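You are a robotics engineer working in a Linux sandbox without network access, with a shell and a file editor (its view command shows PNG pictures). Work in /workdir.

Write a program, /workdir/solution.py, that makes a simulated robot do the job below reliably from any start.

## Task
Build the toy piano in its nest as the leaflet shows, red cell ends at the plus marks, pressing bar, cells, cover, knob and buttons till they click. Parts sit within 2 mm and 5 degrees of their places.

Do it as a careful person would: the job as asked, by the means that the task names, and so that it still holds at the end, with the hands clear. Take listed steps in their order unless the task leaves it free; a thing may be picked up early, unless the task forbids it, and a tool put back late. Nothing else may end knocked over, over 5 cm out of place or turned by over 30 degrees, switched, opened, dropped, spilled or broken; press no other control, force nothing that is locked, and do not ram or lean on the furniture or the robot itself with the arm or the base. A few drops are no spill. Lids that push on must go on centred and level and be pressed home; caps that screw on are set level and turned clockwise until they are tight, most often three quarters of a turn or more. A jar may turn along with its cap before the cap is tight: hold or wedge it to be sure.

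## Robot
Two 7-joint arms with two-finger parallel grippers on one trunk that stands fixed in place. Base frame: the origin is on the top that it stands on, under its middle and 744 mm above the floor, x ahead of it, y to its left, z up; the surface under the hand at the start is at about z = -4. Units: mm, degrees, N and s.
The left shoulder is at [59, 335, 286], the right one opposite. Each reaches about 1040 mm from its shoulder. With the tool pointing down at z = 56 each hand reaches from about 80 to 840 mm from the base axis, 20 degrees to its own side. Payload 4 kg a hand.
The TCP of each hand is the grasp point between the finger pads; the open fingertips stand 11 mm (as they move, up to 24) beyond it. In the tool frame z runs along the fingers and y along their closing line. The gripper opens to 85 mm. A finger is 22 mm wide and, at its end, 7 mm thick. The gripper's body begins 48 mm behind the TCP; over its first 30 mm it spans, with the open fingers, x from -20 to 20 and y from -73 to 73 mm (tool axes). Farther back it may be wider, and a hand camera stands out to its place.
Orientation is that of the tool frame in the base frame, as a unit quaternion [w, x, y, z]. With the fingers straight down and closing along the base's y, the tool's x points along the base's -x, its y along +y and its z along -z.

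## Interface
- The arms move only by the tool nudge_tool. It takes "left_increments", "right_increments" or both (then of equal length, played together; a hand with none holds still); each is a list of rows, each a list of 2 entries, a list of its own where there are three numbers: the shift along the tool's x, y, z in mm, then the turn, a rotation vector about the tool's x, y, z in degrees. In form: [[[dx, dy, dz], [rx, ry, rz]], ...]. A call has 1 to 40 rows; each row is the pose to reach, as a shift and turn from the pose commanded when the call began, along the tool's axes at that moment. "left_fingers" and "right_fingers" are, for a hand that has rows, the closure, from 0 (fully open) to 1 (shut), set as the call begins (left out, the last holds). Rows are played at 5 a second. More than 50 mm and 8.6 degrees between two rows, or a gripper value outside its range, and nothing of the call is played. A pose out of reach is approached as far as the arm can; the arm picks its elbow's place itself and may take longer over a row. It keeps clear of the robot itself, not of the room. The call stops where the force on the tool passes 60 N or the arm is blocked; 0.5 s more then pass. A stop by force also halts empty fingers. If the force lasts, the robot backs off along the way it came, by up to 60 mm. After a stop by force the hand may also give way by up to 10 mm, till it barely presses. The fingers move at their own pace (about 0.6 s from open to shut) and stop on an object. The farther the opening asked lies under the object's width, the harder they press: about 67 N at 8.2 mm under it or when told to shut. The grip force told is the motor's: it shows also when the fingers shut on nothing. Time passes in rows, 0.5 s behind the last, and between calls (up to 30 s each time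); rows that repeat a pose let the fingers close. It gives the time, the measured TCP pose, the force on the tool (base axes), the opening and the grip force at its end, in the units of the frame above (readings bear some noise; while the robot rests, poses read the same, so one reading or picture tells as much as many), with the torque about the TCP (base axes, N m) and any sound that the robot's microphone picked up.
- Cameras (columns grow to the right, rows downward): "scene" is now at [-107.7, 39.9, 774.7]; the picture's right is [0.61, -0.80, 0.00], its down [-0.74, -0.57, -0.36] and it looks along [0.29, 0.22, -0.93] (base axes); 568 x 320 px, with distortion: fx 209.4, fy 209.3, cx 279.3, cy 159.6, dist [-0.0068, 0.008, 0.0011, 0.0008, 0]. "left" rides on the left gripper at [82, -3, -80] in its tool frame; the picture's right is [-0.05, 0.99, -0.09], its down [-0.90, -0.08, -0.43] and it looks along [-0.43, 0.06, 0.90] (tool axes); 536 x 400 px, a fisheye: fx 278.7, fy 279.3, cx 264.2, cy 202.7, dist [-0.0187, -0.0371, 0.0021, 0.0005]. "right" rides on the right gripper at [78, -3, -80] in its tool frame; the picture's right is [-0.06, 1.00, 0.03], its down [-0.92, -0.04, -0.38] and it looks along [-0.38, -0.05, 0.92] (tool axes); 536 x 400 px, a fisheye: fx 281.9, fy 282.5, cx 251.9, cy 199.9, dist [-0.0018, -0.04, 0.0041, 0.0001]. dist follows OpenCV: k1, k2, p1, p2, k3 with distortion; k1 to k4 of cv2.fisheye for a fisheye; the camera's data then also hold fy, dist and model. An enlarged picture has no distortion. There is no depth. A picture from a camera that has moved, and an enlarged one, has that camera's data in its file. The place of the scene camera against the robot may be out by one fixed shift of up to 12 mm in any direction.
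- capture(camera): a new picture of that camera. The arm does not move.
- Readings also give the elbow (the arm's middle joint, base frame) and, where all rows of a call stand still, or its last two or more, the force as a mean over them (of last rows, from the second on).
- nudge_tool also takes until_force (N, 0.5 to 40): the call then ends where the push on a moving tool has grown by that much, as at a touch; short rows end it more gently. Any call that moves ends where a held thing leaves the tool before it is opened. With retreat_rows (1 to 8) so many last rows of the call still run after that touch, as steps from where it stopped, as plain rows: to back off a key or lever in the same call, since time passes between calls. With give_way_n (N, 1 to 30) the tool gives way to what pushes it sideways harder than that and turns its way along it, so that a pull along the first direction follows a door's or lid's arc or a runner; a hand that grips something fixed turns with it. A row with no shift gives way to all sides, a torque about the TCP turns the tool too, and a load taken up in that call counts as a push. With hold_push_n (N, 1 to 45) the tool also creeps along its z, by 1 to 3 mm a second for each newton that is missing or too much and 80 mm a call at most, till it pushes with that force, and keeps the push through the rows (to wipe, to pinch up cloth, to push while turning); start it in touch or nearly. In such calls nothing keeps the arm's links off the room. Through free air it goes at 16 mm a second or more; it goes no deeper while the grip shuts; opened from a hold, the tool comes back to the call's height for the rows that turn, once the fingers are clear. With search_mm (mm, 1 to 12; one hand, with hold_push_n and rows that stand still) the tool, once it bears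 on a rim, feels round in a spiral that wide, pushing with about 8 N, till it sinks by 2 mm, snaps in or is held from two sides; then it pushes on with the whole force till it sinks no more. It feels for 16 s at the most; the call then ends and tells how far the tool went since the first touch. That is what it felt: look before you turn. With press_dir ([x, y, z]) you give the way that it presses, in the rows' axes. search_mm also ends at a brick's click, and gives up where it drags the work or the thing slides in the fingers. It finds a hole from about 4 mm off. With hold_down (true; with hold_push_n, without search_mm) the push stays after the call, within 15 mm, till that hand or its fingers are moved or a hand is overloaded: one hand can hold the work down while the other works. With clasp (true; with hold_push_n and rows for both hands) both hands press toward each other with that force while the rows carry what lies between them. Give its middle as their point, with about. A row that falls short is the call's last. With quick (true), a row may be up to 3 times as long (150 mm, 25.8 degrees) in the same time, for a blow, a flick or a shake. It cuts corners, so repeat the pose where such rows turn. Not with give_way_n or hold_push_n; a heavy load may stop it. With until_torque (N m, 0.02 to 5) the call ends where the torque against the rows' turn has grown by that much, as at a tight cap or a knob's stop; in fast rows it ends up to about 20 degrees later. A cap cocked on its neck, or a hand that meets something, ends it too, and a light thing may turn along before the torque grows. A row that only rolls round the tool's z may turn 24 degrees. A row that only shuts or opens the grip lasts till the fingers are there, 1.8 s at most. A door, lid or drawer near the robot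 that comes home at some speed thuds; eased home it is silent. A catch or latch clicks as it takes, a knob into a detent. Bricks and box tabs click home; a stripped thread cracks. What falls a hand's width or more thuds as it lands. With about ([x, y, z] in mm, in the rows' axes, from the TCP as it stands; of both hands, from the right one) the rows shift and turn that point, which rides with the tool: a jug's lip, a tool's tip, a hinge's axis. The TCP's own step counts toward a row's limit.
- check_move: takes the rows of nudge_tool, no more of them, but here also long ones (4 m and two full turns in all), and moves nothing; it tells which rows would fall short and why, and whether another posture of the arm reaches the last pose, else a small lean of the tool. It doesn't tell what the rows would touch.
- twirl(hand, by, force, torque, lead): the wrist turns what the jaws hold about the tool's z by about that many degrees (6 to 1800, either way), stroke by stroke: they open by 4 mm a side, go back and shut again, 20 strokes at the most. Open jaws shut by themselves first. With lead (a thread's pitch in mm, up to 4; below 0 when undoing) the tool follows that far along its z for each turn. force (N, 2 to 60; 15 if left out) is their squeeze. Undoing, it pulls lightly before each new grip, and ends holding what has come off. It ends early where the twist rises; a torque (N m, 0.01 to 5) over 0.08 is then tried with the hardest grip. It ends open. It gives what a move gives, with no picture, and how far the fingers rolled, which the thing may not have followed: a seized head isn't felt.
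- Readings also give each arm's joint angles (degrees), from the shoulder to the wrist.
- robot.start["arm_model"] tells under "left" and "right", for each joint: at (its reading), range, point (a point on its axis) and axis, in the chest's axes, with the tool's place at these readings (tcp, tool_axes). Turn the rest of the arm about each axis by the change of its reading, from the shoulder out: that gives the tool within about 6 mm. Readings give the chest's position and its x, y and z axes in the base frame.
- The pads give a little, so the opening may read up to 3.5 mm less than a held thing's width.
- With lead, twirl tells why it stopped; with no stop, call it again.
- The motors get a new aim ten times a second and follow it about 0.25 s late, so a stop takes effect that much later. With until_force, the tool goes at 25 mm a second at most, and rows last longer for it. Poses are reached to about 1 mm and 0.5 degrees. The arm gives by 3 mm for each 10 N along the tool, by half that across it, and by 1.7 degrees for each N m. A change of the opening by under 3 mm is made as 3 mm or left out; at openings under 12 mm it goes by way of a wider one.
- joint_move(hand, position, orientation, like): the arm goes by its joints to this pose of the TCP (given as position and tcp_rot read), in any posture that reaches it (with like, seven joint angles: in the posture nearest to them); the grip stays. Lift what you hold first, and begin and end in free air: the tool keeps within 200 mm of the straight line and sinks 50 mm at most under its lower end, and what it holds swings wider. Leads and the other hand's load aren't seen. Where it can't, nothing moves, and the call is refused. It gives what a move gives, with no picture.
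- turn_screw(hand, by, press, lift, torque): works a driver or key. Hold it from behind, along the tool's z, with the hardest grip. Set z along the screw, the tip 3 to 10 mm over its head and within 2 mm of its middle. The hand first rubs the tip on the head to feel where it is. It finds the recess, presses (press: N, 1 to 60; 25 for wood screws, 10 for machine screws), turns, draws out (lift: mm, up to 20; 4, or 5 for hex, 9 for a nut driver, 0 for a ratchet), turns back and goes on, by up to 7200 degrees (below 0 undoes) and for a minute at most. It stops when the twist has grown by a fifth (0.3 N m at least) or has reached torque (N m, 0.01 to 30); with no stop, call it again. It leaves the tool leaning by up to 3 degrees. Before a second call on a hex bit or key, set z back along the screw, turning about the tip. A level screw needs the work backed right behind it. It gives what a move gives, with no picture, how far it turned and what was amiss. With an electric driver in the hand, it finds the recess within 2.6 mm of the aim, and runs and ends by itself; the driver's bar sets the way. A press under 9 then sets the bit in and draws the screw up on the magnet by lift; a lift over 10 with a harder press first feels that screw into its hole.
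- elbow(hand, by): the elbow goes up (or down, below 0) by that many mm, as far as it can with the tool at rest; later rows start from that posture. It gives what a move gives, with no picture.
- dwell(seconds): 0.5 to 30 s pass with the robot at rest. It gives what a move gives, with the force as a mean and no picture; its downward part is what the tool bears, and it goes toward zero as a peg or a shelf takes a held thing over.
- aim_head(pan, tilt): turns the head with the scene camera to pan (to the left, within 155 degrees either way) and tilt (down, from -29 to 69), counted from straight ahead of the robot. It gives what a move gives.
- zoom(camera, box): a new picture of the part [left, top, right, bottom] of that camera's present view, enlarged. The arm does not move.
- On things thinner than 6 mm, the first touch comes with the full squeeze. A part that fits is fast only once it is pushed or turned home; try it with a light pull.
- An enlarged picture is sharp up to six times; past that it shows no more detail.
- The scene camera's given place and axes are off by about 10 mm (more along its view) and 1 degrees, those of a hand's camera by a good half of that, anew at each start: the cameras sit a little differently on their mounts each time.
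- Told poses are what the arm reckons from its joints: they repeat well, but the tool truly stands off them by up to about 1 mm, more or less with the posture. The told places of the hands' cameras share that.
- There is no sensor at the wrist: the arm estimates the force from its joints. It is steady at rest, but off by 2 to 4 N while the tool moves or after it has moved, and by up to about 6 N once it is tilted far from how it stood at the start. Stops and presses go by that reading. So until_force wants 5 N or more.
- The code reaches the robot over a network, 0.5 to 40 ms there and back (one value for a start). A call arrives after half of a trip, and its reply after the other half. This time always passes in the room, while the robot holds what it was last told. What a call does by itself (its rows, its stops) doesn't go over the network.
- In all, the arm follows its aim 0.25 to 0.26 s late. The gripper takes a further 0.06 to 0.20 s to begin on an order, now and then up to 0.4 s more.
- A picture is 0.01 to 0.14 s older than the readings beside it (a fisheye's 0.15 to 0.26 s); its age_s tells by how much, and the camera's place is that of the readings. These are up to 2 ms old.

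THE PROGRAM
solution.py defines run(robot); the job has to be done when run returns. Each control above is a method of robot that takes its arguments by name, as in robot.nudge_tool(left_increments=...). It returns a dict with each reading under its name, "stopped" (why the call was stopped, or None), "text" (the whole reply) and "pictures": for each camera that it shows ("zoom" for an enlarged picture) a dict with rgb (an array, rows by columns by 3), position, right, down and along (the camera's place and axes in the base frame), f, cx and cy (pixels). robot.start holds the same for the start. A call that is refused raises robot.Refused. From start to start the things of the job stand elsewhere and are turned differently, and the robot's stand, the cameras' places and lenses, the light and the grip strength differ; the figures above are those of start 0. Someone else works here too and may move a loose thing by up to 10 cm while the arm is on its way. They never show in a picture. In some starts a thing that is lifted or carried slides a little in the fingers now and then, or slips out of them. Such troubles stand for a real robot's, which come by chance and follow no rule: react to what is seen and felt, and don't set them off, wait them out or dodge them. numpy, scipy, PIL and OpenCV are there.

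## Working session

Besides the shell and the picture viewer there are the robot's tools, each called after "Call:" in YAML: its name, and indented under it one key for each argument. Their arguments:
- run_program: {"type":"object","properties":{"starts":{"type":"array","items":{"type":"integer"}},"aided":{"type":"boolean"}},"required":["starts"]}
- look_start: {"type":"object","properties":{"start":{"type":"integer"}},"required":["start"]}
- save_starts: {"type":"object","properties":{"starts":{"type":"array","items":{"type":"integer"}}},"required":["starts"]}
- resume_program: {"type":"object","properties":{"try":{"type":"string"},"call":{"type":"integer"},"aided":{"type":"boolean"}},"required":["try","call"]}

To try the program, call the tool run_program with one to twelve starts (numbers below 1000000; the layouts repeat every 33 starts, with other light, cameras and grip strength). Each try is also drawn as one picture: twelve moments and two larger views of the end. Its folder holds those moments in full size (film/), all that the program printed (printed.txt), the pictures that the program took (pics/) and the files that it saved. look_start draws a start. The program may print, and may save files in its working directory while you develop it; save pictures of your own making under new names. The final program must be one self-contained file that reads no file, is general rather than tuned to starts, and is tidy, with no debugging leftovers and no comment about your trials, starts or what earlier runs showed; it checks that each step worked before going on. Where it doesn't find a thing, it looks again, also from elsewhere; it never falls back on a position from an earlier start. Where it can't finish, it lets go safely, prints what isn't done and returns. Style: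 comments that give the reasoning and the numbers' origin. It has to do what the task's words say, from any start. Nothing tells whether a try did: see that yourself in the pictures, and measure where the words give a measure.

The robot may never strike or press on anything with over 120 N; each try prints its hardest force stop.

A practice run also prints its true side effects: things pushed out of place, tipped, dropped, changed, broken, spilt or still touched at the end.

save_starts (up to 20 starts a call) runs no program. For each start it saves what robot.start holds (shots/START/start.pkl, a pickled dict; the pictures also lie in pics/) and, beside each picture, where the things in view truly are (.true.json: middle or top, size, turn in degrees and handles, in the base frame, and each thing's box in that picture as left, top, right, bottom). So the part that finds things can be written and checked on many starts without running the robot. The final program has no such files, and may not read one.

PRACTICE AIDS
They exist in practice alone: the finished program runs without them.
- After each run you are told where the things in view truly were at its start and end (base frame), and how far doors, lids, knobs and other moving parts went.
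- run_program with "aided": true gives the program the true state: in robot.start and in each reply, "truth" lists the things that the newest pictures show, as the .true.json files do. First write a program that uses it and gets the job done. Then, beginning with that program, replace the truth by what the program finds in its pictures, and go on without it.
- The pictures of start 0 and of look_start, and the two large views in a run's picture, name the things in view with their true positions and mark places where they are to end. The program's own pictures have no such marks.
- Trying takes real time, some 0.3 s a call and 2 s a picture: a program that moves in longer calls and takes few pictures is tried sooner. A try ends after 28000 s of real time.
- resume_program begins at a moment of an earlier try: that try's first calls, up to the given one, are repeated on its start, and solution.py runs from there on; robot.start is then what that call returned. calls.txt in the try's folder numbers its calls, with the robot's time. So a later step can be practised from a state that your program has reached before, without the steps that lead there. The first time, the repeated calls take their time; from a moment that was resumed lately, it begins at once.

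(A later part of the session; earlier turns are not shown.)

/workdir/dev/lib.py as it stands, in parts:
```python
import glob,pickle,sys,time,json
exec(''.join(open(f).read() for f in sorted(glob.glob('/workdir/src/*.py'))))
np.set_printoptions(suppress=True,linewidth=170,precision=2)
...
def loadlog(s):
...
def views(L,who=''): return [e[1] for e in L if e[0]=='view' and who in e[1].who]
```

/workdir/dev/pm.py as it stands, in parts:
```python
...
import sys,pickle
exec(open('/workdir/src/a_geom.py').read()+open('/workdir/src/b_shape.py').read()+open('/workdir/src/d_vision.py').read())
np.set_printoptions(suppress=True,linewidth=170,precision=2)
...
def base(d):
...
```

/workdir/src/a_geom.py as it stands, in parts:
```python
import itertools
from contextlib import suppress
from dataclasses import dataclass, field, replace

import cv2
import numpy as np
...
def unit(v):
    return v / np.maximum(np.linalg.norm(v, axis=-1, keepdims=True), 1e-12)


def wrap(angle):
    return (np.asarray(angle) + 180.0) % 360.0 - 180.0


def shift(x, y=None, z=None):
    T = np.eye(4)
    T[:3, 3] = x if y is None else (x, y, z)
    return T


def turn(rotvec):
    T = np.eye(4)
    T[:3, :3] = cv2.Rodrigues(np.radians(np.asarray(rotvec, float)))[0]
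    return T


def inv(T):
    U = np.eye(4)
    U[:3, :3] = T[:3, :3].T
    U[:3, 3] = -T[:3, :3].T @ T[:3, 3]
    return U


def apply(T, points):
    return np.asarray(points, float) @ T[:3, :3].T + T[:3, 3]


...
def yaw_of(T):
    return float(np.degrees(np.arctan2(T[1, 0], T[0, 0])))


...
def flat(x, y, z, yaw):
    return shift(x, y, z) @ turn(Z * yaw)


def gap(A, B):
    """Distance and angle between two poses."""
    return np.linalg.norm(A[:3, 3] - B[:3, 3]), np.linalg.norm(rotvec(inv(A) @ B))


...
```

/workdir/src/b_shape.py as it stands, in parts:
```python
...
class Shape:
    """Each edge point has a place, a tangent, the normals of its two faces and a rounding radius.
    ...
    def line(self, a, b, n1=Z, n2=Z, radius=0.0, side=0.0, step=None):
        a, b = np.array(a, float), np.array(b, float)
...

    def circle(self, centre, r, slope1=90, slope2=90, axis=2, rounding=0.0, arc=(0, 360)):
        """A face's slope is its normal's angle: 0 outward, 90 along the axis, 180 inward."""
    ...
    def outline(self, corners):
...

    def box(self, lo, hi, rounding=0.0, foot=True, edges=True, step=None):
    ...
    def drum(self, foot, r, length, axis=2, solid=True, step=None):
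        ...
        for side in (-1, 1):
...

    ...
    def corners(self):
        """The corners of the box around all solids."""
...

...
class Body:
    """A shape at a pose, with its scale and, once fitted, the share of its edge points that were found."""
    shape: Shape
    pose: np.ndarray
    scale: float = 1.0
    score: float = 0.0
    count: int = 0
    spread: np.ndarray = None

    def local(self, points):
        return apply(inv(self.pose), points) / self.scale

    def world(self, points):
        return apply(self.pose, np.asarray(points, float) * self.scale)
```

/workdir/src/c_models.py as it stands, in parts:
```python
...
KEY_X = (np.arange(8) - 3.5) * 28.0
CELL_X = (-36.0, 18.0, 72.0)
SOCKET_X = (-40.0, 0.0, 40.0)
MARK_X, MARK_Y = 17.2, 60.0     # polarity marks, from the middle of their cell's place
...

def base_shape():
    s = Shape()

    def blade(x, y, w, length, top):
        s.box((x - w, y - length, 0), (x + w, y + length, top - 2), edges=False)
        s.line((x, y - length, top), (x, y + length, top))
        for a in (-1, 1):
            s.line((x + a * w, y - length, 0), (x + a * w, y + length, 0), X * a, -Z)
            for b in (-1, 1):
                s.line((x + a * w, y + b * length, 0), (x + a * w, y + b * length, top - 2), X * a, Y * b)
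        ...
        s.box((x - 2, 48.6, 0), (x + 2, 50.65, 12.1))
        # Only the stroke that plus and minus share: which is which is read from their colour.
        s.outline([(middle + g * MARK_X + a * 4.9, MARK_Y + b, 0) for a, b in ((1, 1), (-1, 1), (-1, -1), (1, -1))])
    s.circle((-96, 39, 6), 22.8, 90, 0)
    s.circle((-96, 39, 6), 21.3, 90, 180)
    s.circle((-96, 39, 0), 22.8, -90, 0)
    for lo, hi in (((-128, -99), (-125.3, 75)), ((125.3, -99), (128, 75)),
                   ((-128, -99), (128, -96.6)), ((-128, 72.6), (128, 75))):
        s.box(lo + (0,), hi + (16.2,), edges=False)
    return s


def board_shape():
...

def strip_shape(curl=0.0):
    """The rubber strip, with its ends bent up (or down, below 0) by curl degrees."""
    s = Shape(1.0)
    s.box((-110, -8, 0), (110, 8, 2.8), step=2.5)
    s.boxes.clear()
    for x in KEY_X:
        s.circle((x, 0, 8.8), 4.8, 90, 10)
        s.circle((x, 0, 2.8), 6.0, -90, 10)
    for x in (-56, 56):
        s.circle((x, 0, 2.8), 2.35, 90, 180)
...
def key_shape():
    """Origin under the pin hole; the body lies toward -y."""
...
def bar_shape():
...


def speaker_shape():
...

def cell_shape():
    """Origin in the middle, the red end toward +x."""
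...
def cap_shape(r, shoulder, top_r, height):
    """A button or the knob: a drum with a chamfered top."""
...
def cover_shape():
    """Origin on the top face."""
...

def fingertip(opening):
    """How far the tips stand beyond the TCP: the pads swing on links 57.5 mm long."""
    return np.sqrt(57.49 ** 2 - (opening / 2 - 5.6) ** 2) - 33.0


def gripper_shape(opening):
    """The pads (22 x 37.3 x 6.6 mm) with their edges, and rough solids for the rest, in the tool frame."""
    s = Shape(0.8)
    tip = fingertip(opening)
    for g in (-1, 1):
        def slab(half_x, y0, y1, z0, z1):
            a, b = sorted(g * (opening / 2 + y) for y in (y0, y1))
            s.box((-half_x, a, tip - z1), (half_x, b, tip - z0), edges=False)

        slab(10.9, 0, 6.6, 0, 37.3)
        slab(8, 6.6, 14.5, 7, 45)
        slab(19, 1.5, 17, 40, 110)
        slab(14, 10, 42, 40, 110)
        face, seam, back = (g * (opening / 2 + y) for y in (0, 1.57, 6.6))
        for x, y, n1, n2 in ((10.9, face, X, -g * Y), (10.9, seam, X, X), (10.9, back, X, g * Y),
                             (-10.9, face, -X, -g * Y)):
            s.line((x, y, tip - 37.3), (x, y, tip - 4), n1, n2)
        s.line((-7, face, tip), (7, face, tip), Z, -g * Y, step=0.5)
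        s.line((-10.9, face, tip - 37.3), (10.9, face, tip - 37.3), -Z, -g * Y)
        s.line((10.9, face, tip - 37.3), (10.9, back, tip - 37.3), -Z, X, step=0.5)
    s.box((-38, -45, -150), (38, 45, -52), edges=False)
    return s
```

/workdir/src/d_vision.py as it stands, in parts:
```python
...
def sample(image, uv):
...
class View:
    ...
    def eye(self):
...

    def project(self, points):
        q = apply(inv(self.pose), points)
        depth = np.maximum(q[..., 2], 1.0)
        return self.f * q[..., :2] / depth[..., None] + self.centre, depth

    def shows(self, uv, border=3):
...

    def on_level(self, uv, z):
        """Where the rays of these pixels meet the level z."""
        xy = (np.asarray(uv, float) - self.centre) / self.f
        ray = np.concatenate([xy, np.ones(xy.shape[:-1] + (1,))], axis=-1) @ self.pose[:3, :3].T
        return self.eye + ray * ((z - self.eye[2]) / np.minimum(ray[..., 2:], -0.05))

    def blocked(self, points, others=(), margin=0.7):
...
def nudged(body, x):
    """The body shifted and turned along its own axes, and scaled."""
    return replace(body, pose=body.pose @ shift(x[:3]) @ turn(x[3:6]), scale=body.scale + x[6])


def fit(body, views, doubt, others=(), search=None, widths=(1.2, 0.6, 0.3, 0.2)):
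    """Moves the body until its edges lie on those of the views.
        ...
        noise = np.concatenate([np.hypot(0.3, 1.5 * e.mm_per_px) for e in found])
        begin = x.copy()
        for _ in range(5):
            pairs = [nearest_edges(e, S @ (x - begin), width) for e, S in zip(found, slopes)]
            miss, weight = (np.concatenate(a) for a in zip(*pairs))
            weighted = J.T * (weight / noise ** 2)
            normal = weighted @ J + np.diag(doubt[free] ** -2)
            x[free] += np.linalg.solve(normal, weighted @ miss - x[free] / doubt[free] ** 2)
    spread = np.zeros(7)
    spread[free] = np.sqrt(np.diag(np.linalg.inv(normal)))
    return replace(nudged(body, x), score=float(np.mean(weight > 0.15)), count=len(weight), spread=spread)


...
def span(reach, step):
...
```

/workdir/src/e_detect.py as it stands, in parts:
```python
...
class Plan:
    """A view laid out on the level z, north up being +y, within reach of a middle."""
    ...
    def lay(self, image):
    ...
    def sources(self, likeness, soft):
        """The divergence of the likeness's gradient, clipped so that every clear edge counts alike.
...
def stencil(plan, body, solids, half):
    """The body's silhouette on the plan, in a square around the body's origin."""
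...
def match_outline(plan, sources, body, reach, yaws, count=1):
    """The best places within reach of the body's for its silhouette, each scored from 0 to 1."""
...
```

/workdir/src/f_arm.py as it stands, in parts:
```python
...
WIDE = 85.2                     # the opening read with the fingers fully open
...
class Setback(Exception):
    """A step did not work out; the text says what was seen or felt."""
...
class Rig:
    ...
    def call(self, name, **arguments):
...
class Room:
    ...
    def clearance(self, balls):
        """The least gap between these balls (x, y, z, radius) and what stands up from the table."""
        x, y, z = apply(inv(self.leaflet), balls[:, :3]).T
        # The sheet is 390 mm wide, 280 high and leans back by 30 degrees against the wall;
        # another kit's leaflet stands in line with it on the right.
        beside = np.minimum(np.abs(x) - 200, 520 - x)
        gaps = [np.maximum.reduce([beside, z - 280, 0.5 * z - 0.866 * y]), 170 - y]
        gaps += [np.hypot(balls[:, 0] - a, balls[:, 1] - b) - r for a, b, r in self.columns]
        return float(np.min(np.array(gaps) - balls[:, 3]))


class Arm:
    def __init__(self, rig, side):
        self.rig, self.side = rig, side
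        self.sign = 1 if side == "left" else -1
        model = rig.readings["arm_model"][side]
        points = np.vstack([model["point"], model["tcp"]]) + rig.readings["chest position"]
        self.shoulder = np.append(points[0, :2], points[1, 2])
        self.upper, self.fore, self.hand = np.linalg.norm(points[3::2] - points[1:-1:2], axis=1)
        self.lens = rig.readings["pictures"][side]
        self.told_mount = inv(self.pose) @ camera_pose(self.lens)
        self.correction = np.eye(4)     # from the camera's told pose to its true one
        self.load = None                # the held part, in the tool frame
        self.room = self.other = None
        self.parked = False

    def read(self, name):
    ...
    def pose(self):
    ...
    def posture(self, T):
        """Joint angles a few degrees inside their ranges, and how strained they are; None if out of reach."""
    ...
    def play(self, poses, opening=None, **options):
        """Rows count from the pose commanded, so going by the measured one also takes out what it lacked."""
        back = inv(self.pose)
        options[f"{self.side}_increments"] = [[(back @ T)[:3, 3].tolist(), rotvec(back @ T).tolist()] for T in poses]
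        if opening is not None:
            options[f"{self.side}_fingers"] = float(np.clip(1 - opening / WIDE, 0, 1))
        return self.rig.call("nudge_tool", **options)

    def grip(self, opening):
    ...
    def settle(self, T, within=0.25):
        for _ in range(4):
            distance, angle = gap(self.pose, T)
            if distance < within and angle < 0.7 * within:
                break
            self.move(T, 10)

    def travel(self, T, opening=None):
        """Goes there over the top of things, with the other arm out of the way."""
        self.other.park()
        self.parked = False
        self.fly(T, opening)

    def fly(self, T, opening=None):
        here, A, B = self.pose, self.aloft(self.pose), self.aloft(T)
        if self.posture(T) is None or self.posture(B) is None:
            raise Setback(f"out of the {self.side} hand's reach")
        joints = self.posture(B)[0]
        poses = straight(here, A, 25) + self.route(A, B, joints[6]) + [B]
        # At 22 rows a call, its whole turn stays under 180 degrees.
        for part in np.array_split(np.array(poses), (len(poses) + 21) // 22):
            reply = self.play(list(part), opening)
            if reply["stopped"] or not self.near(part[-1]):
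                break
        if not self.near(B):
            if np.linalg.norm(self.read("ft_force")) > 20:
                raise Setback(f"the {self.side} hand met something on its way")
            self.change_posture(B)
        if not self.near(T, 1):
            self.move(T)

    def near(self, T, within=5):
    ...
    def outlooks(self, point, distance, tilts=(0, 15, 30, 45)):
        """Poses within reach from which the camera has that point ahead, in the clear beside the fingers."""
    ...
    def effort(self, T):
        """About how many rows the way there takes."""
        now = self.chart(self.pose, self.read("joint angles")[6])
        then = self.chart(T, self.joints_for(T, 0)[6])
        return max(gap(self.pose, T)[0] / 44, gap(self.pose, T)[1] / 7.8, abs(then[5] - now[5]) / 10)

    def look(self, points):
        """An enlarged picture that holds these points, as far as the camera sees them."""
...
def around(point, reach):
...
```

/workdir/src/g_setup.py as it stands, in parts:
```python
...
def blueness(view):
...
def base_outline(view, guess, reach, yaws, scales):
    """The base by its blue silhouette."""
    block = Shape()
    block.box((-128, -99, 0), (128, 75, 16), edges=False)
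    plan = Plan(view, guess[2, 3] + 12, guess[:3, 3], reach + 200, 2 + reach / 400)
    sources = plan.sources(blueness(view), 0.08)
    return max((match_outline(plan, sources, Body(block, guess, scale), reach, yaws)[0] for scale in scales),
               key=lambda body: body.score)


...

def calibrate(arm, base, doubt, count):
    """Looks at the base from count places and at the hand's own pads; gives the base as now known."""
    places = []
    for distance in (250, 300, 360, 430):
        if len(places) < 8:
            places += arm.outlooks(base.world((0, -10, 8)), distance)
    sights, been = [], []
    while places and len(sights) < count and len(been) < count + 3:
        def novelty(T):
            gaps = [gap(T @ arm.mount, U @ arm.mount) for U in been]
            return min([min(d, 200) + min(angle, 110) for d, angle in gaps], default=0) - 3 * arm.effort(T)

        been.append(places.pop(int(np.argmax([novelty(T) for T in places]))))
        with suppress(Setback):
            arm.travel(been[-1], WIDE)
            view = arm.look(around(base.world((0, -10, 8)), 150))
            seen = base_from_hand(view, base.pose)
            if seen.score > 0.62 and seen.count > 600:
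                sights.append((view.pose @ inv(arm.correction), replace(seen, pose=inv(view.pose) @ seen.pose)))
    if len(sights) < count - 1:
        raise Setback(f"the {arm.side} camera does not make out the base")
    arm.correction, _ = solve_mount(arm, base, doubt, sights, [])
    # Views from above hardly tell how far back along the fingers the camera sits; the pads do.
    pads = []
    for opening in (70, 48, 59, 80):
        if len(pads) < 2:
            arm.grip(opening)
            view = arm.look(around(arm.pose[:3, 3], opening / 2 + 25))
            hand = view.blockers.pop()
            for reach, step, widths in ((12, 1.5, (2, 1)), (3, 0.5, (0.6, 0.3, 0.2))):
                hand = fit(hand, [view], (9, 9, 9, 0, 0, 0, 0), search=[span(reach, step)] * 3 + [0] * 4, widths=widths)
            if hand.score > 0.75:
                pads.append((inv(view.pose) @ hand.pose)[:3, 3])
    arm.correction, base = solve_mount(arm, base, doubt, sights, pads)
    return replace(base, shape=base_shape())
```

View /workdir/v/a.png

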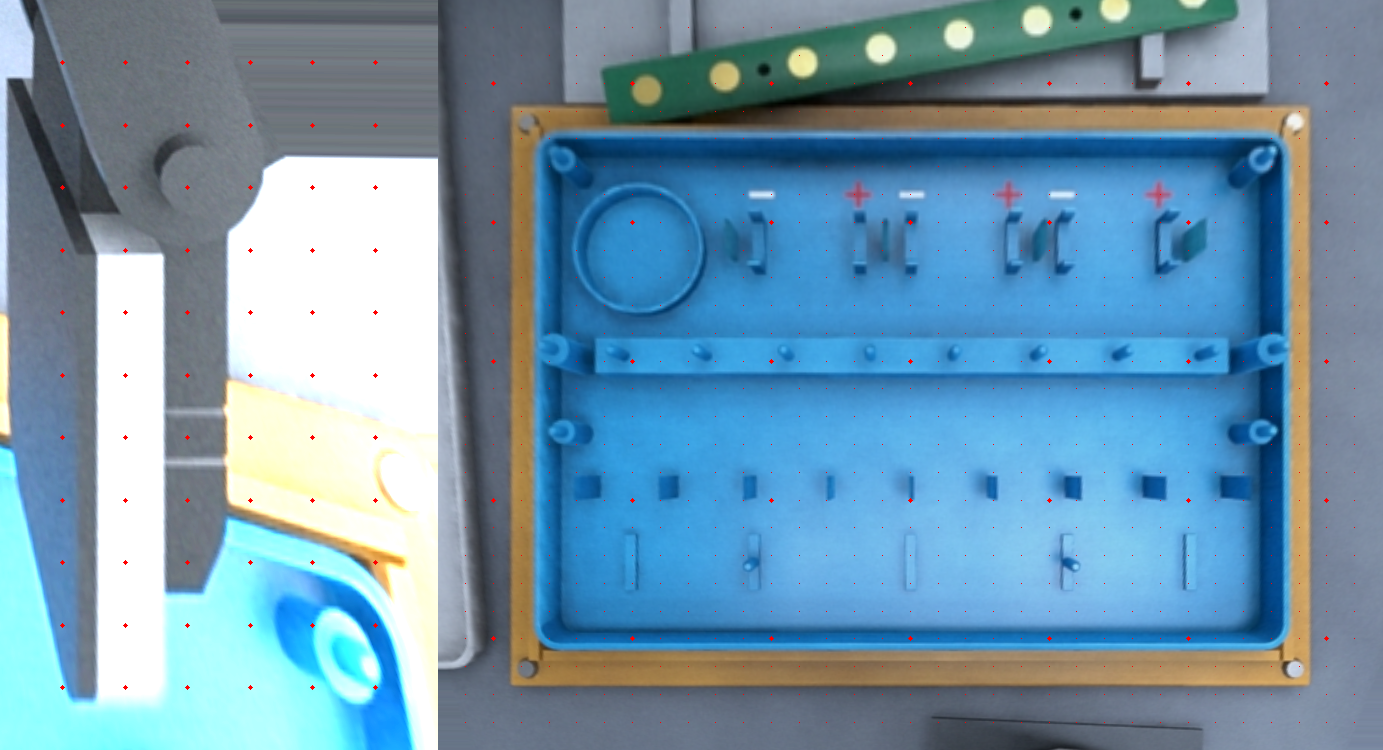

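```bash
cd /workdir && python - <<'E'
def sub(p,*pairs):
    p='/workdir/src/'+p; s=open(p).read()
    for a,b in zip(pairs[::2],pairs[1::2]):
        assert s.count(a)==1,(p,a,s.count(a)); s=s.replace(a,b)
    open(p,'w').write(s)
open('/workdir/dev/ed.py','w').write('''def sub(p,*pairs):
    p='/workdir/'+(p if '/' in p else 'src/'+p); s=open(p).read()
    for a,b in zip(pairs[::2],pairs[1::2]):
        if '.....' in a:
            x,y=a.split('.....'); assert s.count(x)==1,(p,x,s.count(x)); i=s.index(x); j=s.index(y,i+len(x)) if y else len(s); s=s[:i]+b+s[j:]
        else:
            assert s.count(a)==1,(p,a,s.count(a)); s=s.replace(a,b)
    open(p,'w').write(s)
''')
sub('b_shape.py','''    spread: np.ndarray = None
''','''    pivot: np.ndarray = field(default_factory=lambda: np.eye(4))    # the axes along which a fit moves it
    hue: float = 0.0
''','''        return apply(self.pose, np.asarray(points, float) * self.scale)
''','''        return apply(self.pose, np.asarray(points, float) * self.scale)

    def carried(self, T):
        return replace(self, pose=T @ self.pose)

    @property
    def middle(self):
        return self.world(self.shape.corners().mean(0))
''')
sub('d_vision.py','''    """The body shifted and turned along its own axes, and scaled."""
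    return replace(body, pose=body.pose @ shift(x[:3]) @ turn(x[3:6]), scale=body.scale + x[6])
''','''    """The body shifted and turned along its pivot's axes, and scaled."""
    move = body.pivot @ shift(x[:3]) @ turn(x[3:6]) @ inv(body.pivot)
    return replace(body, pose=body.pose @ move, scale=body.scale + x[6])


def rescaled(body, view, scale):
    """The body at another scale, and so much nearer or farther that it looks the same."""
    return replace(body.carried(shift((body.pose[:3, 3] - view.eye) * (scale / body.scale - 1))), scale=scale)
''','''    spread = np.zeros(7)
    spread[free] = np.sqrt(np.diag(np.linalg.inv(normal)))
    return replace(nudged(body, x), score=float(np.mean(weight > 0.15)), count=len(weight), spread=spread)
''','''    return replace(nudged(body, x), score=float(np.mean(np.minimum(weight / 0.3, 1))), count=len(weight))
''','''    def project(self, points):''','''    def carried(self, T):
        view = copy.copy(self)
        view.pose, view.blockers = T @ self.pose, [body.carried(T) for body in self.blockers]
        return view

    @cached_property
    def hsv(self):
        """Hue, saturation and brightness. Table, trays and paper are grey, which gives the colour cast."""
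        px = self.smooth[::6, ::6].reshape(-1, 3)
        px = px[(px.min(1) > 45) & (px.max(1) < 245) & (px.min(1) > 0.68 * px.max(1))]
        cast = np.median(px / px.mean(1, keepdims=True), axis=0) if len(px) > 300 else np.float32(1)
        return cv2.cvtColor(self.smooth / cast, cv2.COLOR_RGB2HSV)

    def tint(self, hue):
        """From 0 to 1, how surely each pixel has that hue. The kit's colours lie at least 23 degrees apart."""
        h, s, v = self.hsv.transpose(2, 0, 1)
        return np.clip((20 - np.abs(wrap(h - hue))) / 6, 0, 1) * np.clip((s - 0.16 - 6 / (v + 1)) / 0.12, 0, 1)

    def darkness(self):
        return -np.log(self.hsv[..., 2] + 15)

    def hue_at(self, points):
        x, y = np.clip(np.rint(self.project(points)[0]), 0, self.size - 1).astype(int).T
        h, s, _ = self.hsv[y, x].T
        return float(np.angle(np.sum(s ** 2 * np.exp(1j * np.radians(h))), deg=True))

    def project(self, points):''','''    def on_level(self, uv, z):''','''    def sees(self, points):
        return self.shows(self.project(points)[0]) & ~self.blocked(points, margin=2)

    def on_level(self, uv, z):''')
sub('a_geom.py','import itertools\n','import copy\nimport itertools\n','from dataclasses import dataclass, field, replace\n','from dataclasses import dataclass, field, replace\nfrom functools import cache, cached_property\n')
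sub('c_models.py','slab(8, 6.6, 14.5, 7, 45)','slab(8, 6.6, 13.2, 7.5, 45)','def strip_shape(','@cache\ndef strip_shape(','def base_shape(','@cache\ndef base_shape(',
'''        s.box(lo + (0,), hi + (16.2,), edges=False)
''','''        s.box(lo + (0,), hi + (16.2,), edges=False)
    s.box((-136, -108, -10), (136, 84, -0.3), edges=False)
    s.box((-147, -120, -10), (147, 95, -5), edges=False)
''','def fingertip(opening):','''def on_panel(x, y):
    """Where the leaflet's picture "from above" shows a point of the base, from the middle of the sheet's foot."""
    return np.array([100.2 + 0.389 * x, 56.5 + 0.389 * y, 0])


def leaflet_shape():
    """That picture's outlines, and the sheet's nearest corner, in the plane of the sheet."""
    s = Shape(1.0)
    s.outline([on_panel(x, y) for x, y in ((-128, -100), (128, -100), (128, 76), (-128, 76))])
    s.line(on_panel(-128, -36), on_panel(128, -36))
    for x in np.arange(-112, 113, 28):
        s.line(on_panel(x, -94), on_panel(x, -42))
    for x, y, r in [(x, -14, 4.2) for x in SOCKET_X] + [(94, 27, 5)]:
        s.circle(on_panel(x, y), r)
    s.line((0, 7, 0), (209.5, 7, 0), step=2)
    s.line((209.5, 7, 0), (209.5, 100, 0), step=2)
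    s.box((-210, 0, -3), (210, 305, -1), edges=False)
    return s


def fingertip(opening):''')
exec(open('/workdir/dev/ed.py').read())
sub('e_detect.py','def match_outline(.....','''def match_outline(plan, layers, body, reach, yaws, count=1):
    """The best places within reach of the body's for its silhouette, each scored from 0 to 1.

    layers: for each of its colours, the sources of that colour and the solids that have it.
    """
    half = int((np.linalg.norm(body.shape.corners(), axis=1).max() * body.scale + 15) / plan.cell)
    wide = half + int(reach / plan.cell)
    at = np.rint((body.pose[:2, 3] - plan.origin) / plan.cell)
    cut = np.float32([[1, 0, wide - at[0]], [0, 1, wide - at[1]]])
    windows = [cv2.warpAffine(sources, cut, (2 * wide + 1,) * 2) for sources, _ in layers]
    best = best_yaw = -1.0
    for yaw in yaws:
        turned = replace(body, pose=flat(*body.pose[:3, 3], yaw - yaw_of(body.pose)) @ shift(-body.pose[:3, 3]) @ body.pose)
        masks = [stencil(plan, turned, solids, half) for _, solids in layers]
        score = (sum(cv2.matchTemplate(window, mask, cv2.TM_CCORR) for window, mask in zip(windows, masks))
                 / sum(np.hypot(*np.gradient(mask)).sum() for mask in masks))
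        best, best_yaw = np.maximum(best, score), np.where(score > best, yaw, best_yaw)
    found = []
    for _ in range(count):
        _, score, _, peak = cv2.minMaxLoc(best)
        x, y = plan.origin + (at + peak - (wide - half)) * plan.cell
        move = flat(x, y, body.pose[2, 3], best_yaw[peak[::-1]] - yaw_of(body.pose)) @ shift(-body.pose[:3, 3])
        found.append(replace(body.carried(move), score=score))
        cv2.circle(best, peak, int(20 / plan.cell), -1.0, -1)
    return found


''')
sub('g_setup.py','''    sources = plan.sources(blueness(view), 0.08)
    return max((match_outline(plan, sources, Body''','''    layers = [(plan.sources(blueness(view), 0.08), block.solids())]
    return max((match_outline(plan, layers, Body''',
'''def calibrate(arm, base, doubt, count):
    """Looks at the base from count places and at the hand's own pads; gives the base as now known."""''',
'''def redness_of_marks(view, base):
    """For each cell's place, how much redder its right mark is than its left: plus is red, minus is white."""
    points = base.world([(x + g * MARK_X + d, MARK_Y, 0) for x in CELL_X for g in (-1, 1) for d in (-2, 0, 2)])
    r, g, _ = sample(view.smooth, view.project(points)[0]).T
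    redness = ((r - g) / (r + g + 10)).reshape(3, 2, 3).mean(2)
    return (redness[:, 1] - redness[:, 0]) * view.sees(points).reshape(3, 6).all(1)


def read_leaflet(arms, base):
    """The sheet, and the hues that it shows for the keys, the buttons and the knob, from left to right."""
    room, block = arms[0].room, Shape()
    block.box(on_panel(-128, -100) - on_panel(0, -68), on_panel(128, -36) - on_panel(0, -68), edges=False)
    frame = room.leaflet @ turn(X * 60)
    point = apply(frame, on_panel(0, 0))
    places = [(arm, T) for arm in arms for T in arm.outlooks(point, 300)]
    for side in (0, 0.6, -0.6, 0):
        def cost(place):
            askew = np.linalg.norm(unit((place[1] @ place[0].mount)[:3, 3] - point) - unit(frame[:3, 2] + side * frame[:3, 0]))
            return 60 * askew + place[0].effort(place[1])

        arm, T = places.pop(int(np.argmin([cost(place) for place in places])))
        with suppress(Setback):
            arm.travel(T, WIDE)
            view = arm.look(around(point, 125))
            level = view.carried(inv(frame))
            # The row of keys is the one solid block of strong colour on the sheet's lower part.
            plan = Plan(level, 0, on_panel(0, -68), 130, 1)
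            layers = [(plan.sources(np.clip(view.hsv[..., 1] / 0.15 - 2, 0, 1), 0.08), block.solids())]
            row = max((match_outline(plan, layers, Body(block, shift(on_panel(0, -68)), scale), 60, [0])[0]
                       for scale in 1 + span(0.14, 0.02)), key=lambda body: body.score)
            sheet = Body(leaflet_shape(), shift(row.world(-on_panel(0, -68))), row.scale)
            sheet = fit(sheet, [level], (5, 5, 0, 1, 2, 2, 0.03), widths=(1.5, 1, 0.6, 0.5),
                        search=(span(6, 1), span(5, 1), 0, 0, 0, span(1.5, 0.5), span(0.04, 0.01))).carried(frame)
            if sheet.score > 0.7:
                sheet = rescaled(sheet, view, sheet.scale * (view.eye[2] - room.table) / (view.eye[2] - sheet.pose[2, 3]))
                spots = [(x, -68) for x in KEY_X] + [(x, -14) for x in SOCKET_X] + [(94, 27)]
                if view.sees(sheet.world([on_panel(*spot) for spot in spots])).all():
                    return sheet, [view.hue_at(sheet.world(around(on_panel(*spot), 1.2))) for spot in spots]
    raise Setback("the leaflet cannot be read")


def calibrate(arm, base, doubt, count):
    """Looks at the base from count places and at the hand's own pads; gives the base and its marks' redness."""''',
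'''    sights, been = [], []
''','''    sights, been, redness = [], [], 0
''','''                sights.append((view.pose @ inv(arm.correction), replace(seen, pose=inv(view.pose) @ seen.pose)))
''','''                sights.append((view.pose @ inv(arm.correction), seen.carried(inv(view.pose))))
                redness += redness_of_marks(view, seen)
''','''    return replace(base, shape=base_shape())
''','''    return replace(base, shape=base_shape()), redness
''')
sub('f_arm.py','''        # The sheet is 390 mm wide, 280 high and leans''','''        # The sheet is 420 mm wide, stands 265 high and leans''','np.abs(x) - 200, 520 - x','np.abs(x) - 212, 520 - x','z - 280','z - 275',
'''        return self.rig.call("nudge_tool", **options)
''','''        reply = self.rig.call("nudge_tool", **options)
        if self.load is not None and self.opening < self.held_at - 3:
            raise Setback("it slipped out of the fingers")
        return reply
''','''        self.room = self.other = None
''','''        self.held_at = 0.0              # the opening read when it was taken
        self.room = self.other = None
''',
'''        """Goes there over the top of things, with the other arm out of the way."""''','''        """Goes to that pose, or as near above it as is clear of things, with the other arm out of the way."""''',
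'''        if self.posture(T) is None or self.posture(B) is None:''','''        if self.posture(B) is None:''',
'''        if not self.near(B):
            if np.linalg''','''        # The arm lets its elbow drift, and may wind its shoulder up to the stops that way.
        wound = np.abs(self.read("joint angles")[[0, 2, 4]]) > (155, 125, 150)
        if not self.near(B) or wound.any():
            if np.linalg''','''        if not self.near(T, 1):
            self.move(T)
''','','''        return max(gap(self.pose, T)[0] / 44, gap(self.pose, T)[1] / 7.8, abs(then[5] - now[5]) / 10)''',
'''        distance, angle = gap(self.pose, T)
        return max(distance / 44, angle / 7.8, abs(then[5] - now[5]) / 10) + 20 * self.parked''')
E
cat > src/h_kit.py <<'E'
# ---------------------------------------------------------------------------
# The parts: how each kind is held, and where each one belongs.
# ---------------------------------------------------------------------------
HUES = dict(red=3, orange=26, yellow=50, green=129, teal=181, blue=221, purple=268, pink=332)
ROUND = 15      # a round part counts as looking the same after every turn of so many degrees


@dataclass(eq=False)
class Kind:
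    """Lengths are in the part's own frame, at scale 1."""
    name: str
    shape: Shape
    repeat: int             # the turn after which it looks the same
    width: float            # between the pads
    tips: float             # the height down to which the fingertips reach
    top: float              # its height where it is held
    entry: float            # how far above its seat it meets the pins or rims that guide it
    rest: float = 3.0       # about how high above the table its origin waits
    hold_y: float = 0.0     # where it is held
    heading: int = 0        # the way that the held faces run
    squeeze: float = 9.0    # how far under its width the fingers are told to close
    clicks: bool = False


# The board and the rubber strip are held by their edges, so gently. A key's body has neighbours
# 2 mm away, but the stems are 20 mm apart. The rings around speaker and buttons are 6 mm high.
BOARD = Kind("contact board", board_shape(), 180, 22, -1.5, 1.6, 10.6, rest=13.6, squeeze=3)
STRIP = Kind("dome strip", strip_shape(8), 180, 16, 0.2, 2.8, 9, rest=7, squeeze=3)
KEY = Kind("key", key_shape(), 360, 8.1, 5, 13.75, 14, rest=2, hold_y=-24, heading=90)
BAR = Kind("key bar", bar_shape(), 180, 14, 2, 8, 7.5, rest=13.6, clicks=True)
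SPEAKER = Kind("speaker", speaker_shape(), ROUND, 39.6, 6.8, 12, 6, squeeze=5)
CELL = Kind("cell", cell_shape(), 360, 14.3, -3.5, 3.5, 12.3, rest=12, clicks=True)
COVER = Kind("cover", cover_shape(), 360, 8.6, 7.5, 24, 8, rest=22.7, hold_y=9.3, clicks=True)
BUTTON = Kind("button", cap_shape(8.95, 12.85, 6.8, 15.7), ROUND, 17.9, 7, 12.85, 6, rest=4, clicks=True)
KNOB = Kind("knob", cap_shape(12.45, 13.4, 11.1, 15.2), ROUND, 24.9, 5, 13.4, 9, rest=4, clicks=True)


@dataclass(eq=False)
class Part:
    name: str
    kind: Kind
    seat: np.ndarray        # its pose on the base, or on the cover for buttons and knob
    hue: float = None
    body: Body = None       # where it was last seen
    seated: bool = False


def parts_list(hues, redness):
    """The parts in the leaflet's order, with the colours read from it and the cells turned to the plus marks."""
    def coloured(kind, seats, seen, names):
        _, order = linear_sum_assignment(wrap(np.subtract.outer(seen, [HUES[name] for name in names])) ** 2)
        return [Part(f"{names[i]} {kind.name}", kind, seat, HUES[names[i]]) for i, seat in zip(order, seats)]

    names = list(HUES)
    return [Part(BOARD.name, BOARD, shift(0, -72, 2.05)),
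            Part(STRIP.name, STRIP, shift(0, -72, 3.65)),
            *coloured(KEY, [shift(x, 0, 12.8) for x in KEY_X], hues[:8], names),
            Part(BAR.name, BAR, shift(0, 0, 25.6)),
            Part(SPEAKER.name, SPEAKER, shift(-96, 39, 0)),
            *[Part(f"cell {i + 1}", CELL, flat(x, 41, 10.9, 0 if redness[i] > 0 else 180)) for i, x in enumerate(CELL_X)],
            Part(COVER.name, COVER, shift(0, 19, 38.7)),
            *coloured(KNOB, [shift(94, 8, 0)], hues[11:], names),
            *coloured(BUTTON, [shift(x, -33, 0) for x in SOCKET_X], hues[8:11], names)]


E
cat > src/i_find.py <<'E'
# ---------------------------------------------------------------------------
# Spotting the parts in a picture of the table.
# ---------------------------------------------------------------------------
def blobs(plan, likeness, least, most):
    """The middles of the patches whose area (mm2) lies between those bounds."""
    mask = (plan.lay(likeness.astype(np.float32)) > 0.5) & plan.valid
    _, _, stats, middles = cv2.connectedComponentsWithStats(mask.astype(np.uint8))
    areas = stats[1:, cv2.CC_STAT_AREA] * plan.cell ** 2
    return plan.origin + middles[1:][(areas > least) & (areas < most)] * plan.cell


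def outlines(view, kind, hues, table, scale, middle, reach):
    """Places within reach of the middle where that kind's silhouette fits the colours of the view."""
    level = table + kind.rest
    plan = Plan(view, level + kind.top / 2, middle, reach + 140, 2 if kind in (COVER, BOARD, STRIP, BAR) else 1.2)
    solids = kind.shape.solids()

    def at(place):
        return Body(kind.shape, shift(*place[:2], level), scale)

    def near_blobs(hue, area, leeway, step, solids, more=()):
        likeness = view.tint(hue)
        places = [p for p in blobs(plan, likeness, *area) if view.sees(np.array([[*p, level + 12]]))[0]]
        layers = [(plan.sources(likeness, 0.08), solids), *more] if places else []
        return [match_outline(plan, layers, at(p), leeway, range(0, kind.repeat, step))[0] for p in places]

    def anywhere(likeness, step, solids, count):
        corner = np.array(plan.valid.shape[::-1]) * plan.cell
        return match_outline(plan, [(plan.sources(likeness, 0.03), solids)], at(plan.origin + corner / 2),
                             corner.max() / 2, range(0, min(kind.repeat, 180), step), count)

    if kind is KEY:
        return [body for hue in hues for body in near_blobs(hue, (700, 6000), 72, 5, solids)]
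    if kind in (BUTTON, KNOB):
        return [body for hue in hues for body in near_blobs(hue, (120, 1200), 8, ROUND, solids)]
    if kind is BOARD:
        return near_blobs(140, (1200, 7000), 70, 2, solids)
    if kind is CELL:
        red, black = Shape(), Shape()
        red.drum((7.9, 0, 0), 7.13, 16.1, axis=0)
        black.drum((-25.2, 0, 0), 7.13, 33.1, axis=0)
        return near_blobs(HUES["red"], (80, 800), 30, 8, red.solids(), [(plan.sources(view.darkness(), 0.05), black.solids())])
    if kind is SPEAKER:
        return anywhere(view.darkness(), ROUND, [solids[0][16:]], 5)
    if kind is COVER:
        found = anywhere(-view.darkness(), 3, solids[:1], 3)
        return found + [replace(body, pose=body.pose @ flat(0, 2, 0, 180)) for body in found]
    return anywhere(view.darkness(), 2, solids, 10)


def best_fit(kind, body, views, doubt, others=(), **options):
    """Like fit; for the limp strip, with the bend that suits it best."""
    if kind is not STRIP:
        return fit(body, views, doubt, others, **options)
    fits = {}
    for curls in (range(-30, 16, 5), None):
        best = max(fits, key=lambda curl: fits[curl].score, default=0)
        for curl in curls or (best - 2, best - 1, best + 1, best + 2):
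            fits[curl] = fit(replace(body, shape=strip_shape(curl)), views, doubt, others, **options)
    return max(fits.values(), key=lambda found: found.score)


def pinned_down(kind, body, view, leeway, others=()):
    """The body fitted to one view, from a place good to leeway mm across the line of sight."""
    size = np.linalg.norm(np.ptp(kind.shape.corners(), axis=0))
    swing = 0 if kind.repeat == ROUND else min(np.degrees(2 * leeway / size), 9)
    lean = min(600 / size, 10)
    # The pivot's z runs along the line of sight, where the height is least sure.
    sight = unit(body.local(view.eye) - body.local(body.middle))
    level = shift(kind.shape.corners().mean(0) * body.scale)
    found = None
    for depth in (0, 6, -6) if size > 80 else (0,):
        start = replace(body, pose=body.pose @ shift(sight * depth), pivot=level)
        tried = fit(start, [view], (6, 6, 6, lean * (kind is not CELL), lean, swing, 0), others, widths=(1.2, 0.8, 0.5, 0.3, 0.2),
                    search=(span(leeway, 1), span(leeway, 1), 0, 0, 0, span(swing, swing / 4) if swing else 0, 0))
        found = tried if found is None or tried.score > found.score else found
    return best_fit(kind, found, [view], (3, 3, 3, 2, 2, 1, 0), others) if kind is STRIP else found


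def spot(view, kind, hues, table, scale, middle, reach):
    """The things of that kind in the view, each with its hue and a score."""
    found = []
    for rough in outlines(view, kind, hues, table, scale, middle, reach):
        if rough.score > 0.3 and view.sees(rough.middle[None])[0]:
            body = pinned_down(kind, rough, view, 3)
            body.hue = view.hue_at(body.world(around((0, -67 * (kind is KEY), kind.top), 4)))
            body.rough = rough.score
            found.append(body)
    return found


E
cat > /tmp/a.py <<'E'
exec(open('/workdir/dev/lib.py').read())
for s in (24,16,1)[:int(sys.argv[1])]:
    L=loadlog(s); V=views(L); B=[e[1] for e in L if e[0]=='base'][0]; tz=B.pose[2,3]-10.6
    T={(t['name'],tuple(t['centre'])):t for e in L if e[0]=='view' for t in e[2]}.values()
    for kind,hues in ((BOARD,0),(STRIP,0),(BAR,0),(KEY,HUES.values()),(SPEAKER,0),(CELL,0),(COVER,0),(BUTTON,(3,50,129)),(KNOB,(268,))):
        t0=time.time(); good=[];bad=[]
        for v in V[9:15]:
            for b in v.blockers: b.pivot=np.eye(4)
            for b in spot(v,kind,hues,tz,B.scale,v.on_level(v.centre-(0,60),tz),260):
                d=[b.middle-t['centre'] for t in T if t['name'].endswith(kind.name)]
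                d=min(d,key=np.linalg.norm) if d else b.middle
                (good if np.linalg.norm(d[:2])<15 else bad).append('%.2f/%.2f'%(b.rough,b.score)+(' z%d'%d[2] if np.linalg.norm(d[:2])<15 else '')+(str(b.middle.round().astype(int)) if kind in(BUTTON,KNOB) and b.score>.75 else ''))
        print(s,kind.name,'%.1fs'%((time.time()-t0)/6),'GOOD',', '.join(good[:14]),'\n     BAD',', '.join(sorted(bad)[::-1][:12]))
E
python /tmp/a.py 1
```

```text
24 contact board 0.2s GOOD 0.62/0.90 z0, 0.55/0.88 z0, 0.37/0.78 z-3, 0.55/0.91 z4 
     BAD 
24 dome strip 3.3s GOOD 0.58/0.83 z3, 0.64/0.77 z3, 0.58/0.84 z7, 0.70/0.78 z12, 0.62/0.76 z7 
     BAD 0.74/0.49, 0.70/0.52, 0.69/0.49, 0.68/0.51, 0.68/0.51, 0.67/0.63, 0.66/0.72, 0.66/0.58, 0.66/0.56, 0.66/0.50, 0.65/0.63, 0.64/0.73
24 key bar 0.9s GOOD 0.71/0.88 z3, 0.64/0.84 z-2, 0.69/0.86 z-5 
     BAD 0.72/0.63, 0.70/0.60, 0.69/0.95, 0.69/0.88, 0.68/0.67, 0.68/0.60, 0.67/0.79, 0.66/0.81, 0.65/0.89, 0.65/0.85, 0.64/0.87, 0.64/0.51
24 key 2.1s GOOD 0.65/0.88 z0, 0.57/0.85 z0, 0.60/0.84 z2, 0.54/0.85 z-2, 0.62/0.91 z-4, 0.58/0.83 z2, 0.62/0.92 z-2, 0.72/0.87 z0, 0.65/0.87 z3, 0.67/0.90 z-1, 0.50/0.94 z2, 0.57/0.92 z-6, 0.54/0.88 z-5, 0.64/0.98 z-7 
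     BAD 0.41/0.80, 0.36/0.56, 0.35/0.73, 0.34/0.76, 0.34/0.68, 0.34/0.60, 0.34/0.58, 0.32/0.78, 0.32/0.59, 0.31/0.51
24 speaker 0.1s GOOD 0.72/0.86 z-7, 0.72/0.91 z-15, 0.49/0.97 z-4 
     BAD 0.48/0.74, 0.48/0.68, 0.46/0.68, 0.46/0.40, 0.45/0.60, 0.45/0.56, 0.44/0.81, 0.44/0.59, 0.44/0.49, 0.44/0.48, 0.43/0.50, 0.41/0.76
24 cell 0.4s GOOD 0.59/1.00 z6, 0.65/1.00 z-2, 0.65/0.90 z-6, 0.63/0.99 z3, 0.68/0.93 z-2, 0.64/0.77 z-4, 0.58/0.82 z-4, 0.61/0.97 z-2 
     BAD 0.42/0.84, 0.39/0.63, 0.39/0.62, 0.36/0.87, 0.35/0.86, 0.35/0.84, 0.35/0.68, 0.34/0.62, 0.34/0.59, 0.33/0.89, 0.31/0.70, 0.31/0.67
24 cover 0.7s GOOD 0.84/0.95 z1, 0.84/0.43 z1 
     BAD 0.57/0.57, 0.57/0.48, 0.54/0.52, 0.54/0.49, 0.54/0.44, 0.54/0.37, 0.53/0.46, 0.53/0.38, 0.52/0.42, 0.52/0.36, 0.51/0.48, 0.51/0.45
24 button 0.2s GOOD  
     BAD 0.77/0.73, 0.76/0.83[433 150  11], 0.73/1.00[384 200   7], 0.73/0.96[432 150  13], 0.72/0.85[435 151   7], 0.70/0.74, 0.68/0.58, 0.67/0.92[361  47  10], 0.67/0.90[389 204   7], 0.67/0.88[674 267  10], 0.67/0.80[359  48   8], 0.66/0.94[346 132   9]
24 knob 0.0s GOOD  
     BAD 0.73/0.98[412 -44  15], 0.31/0.94[411 -44  14]
```

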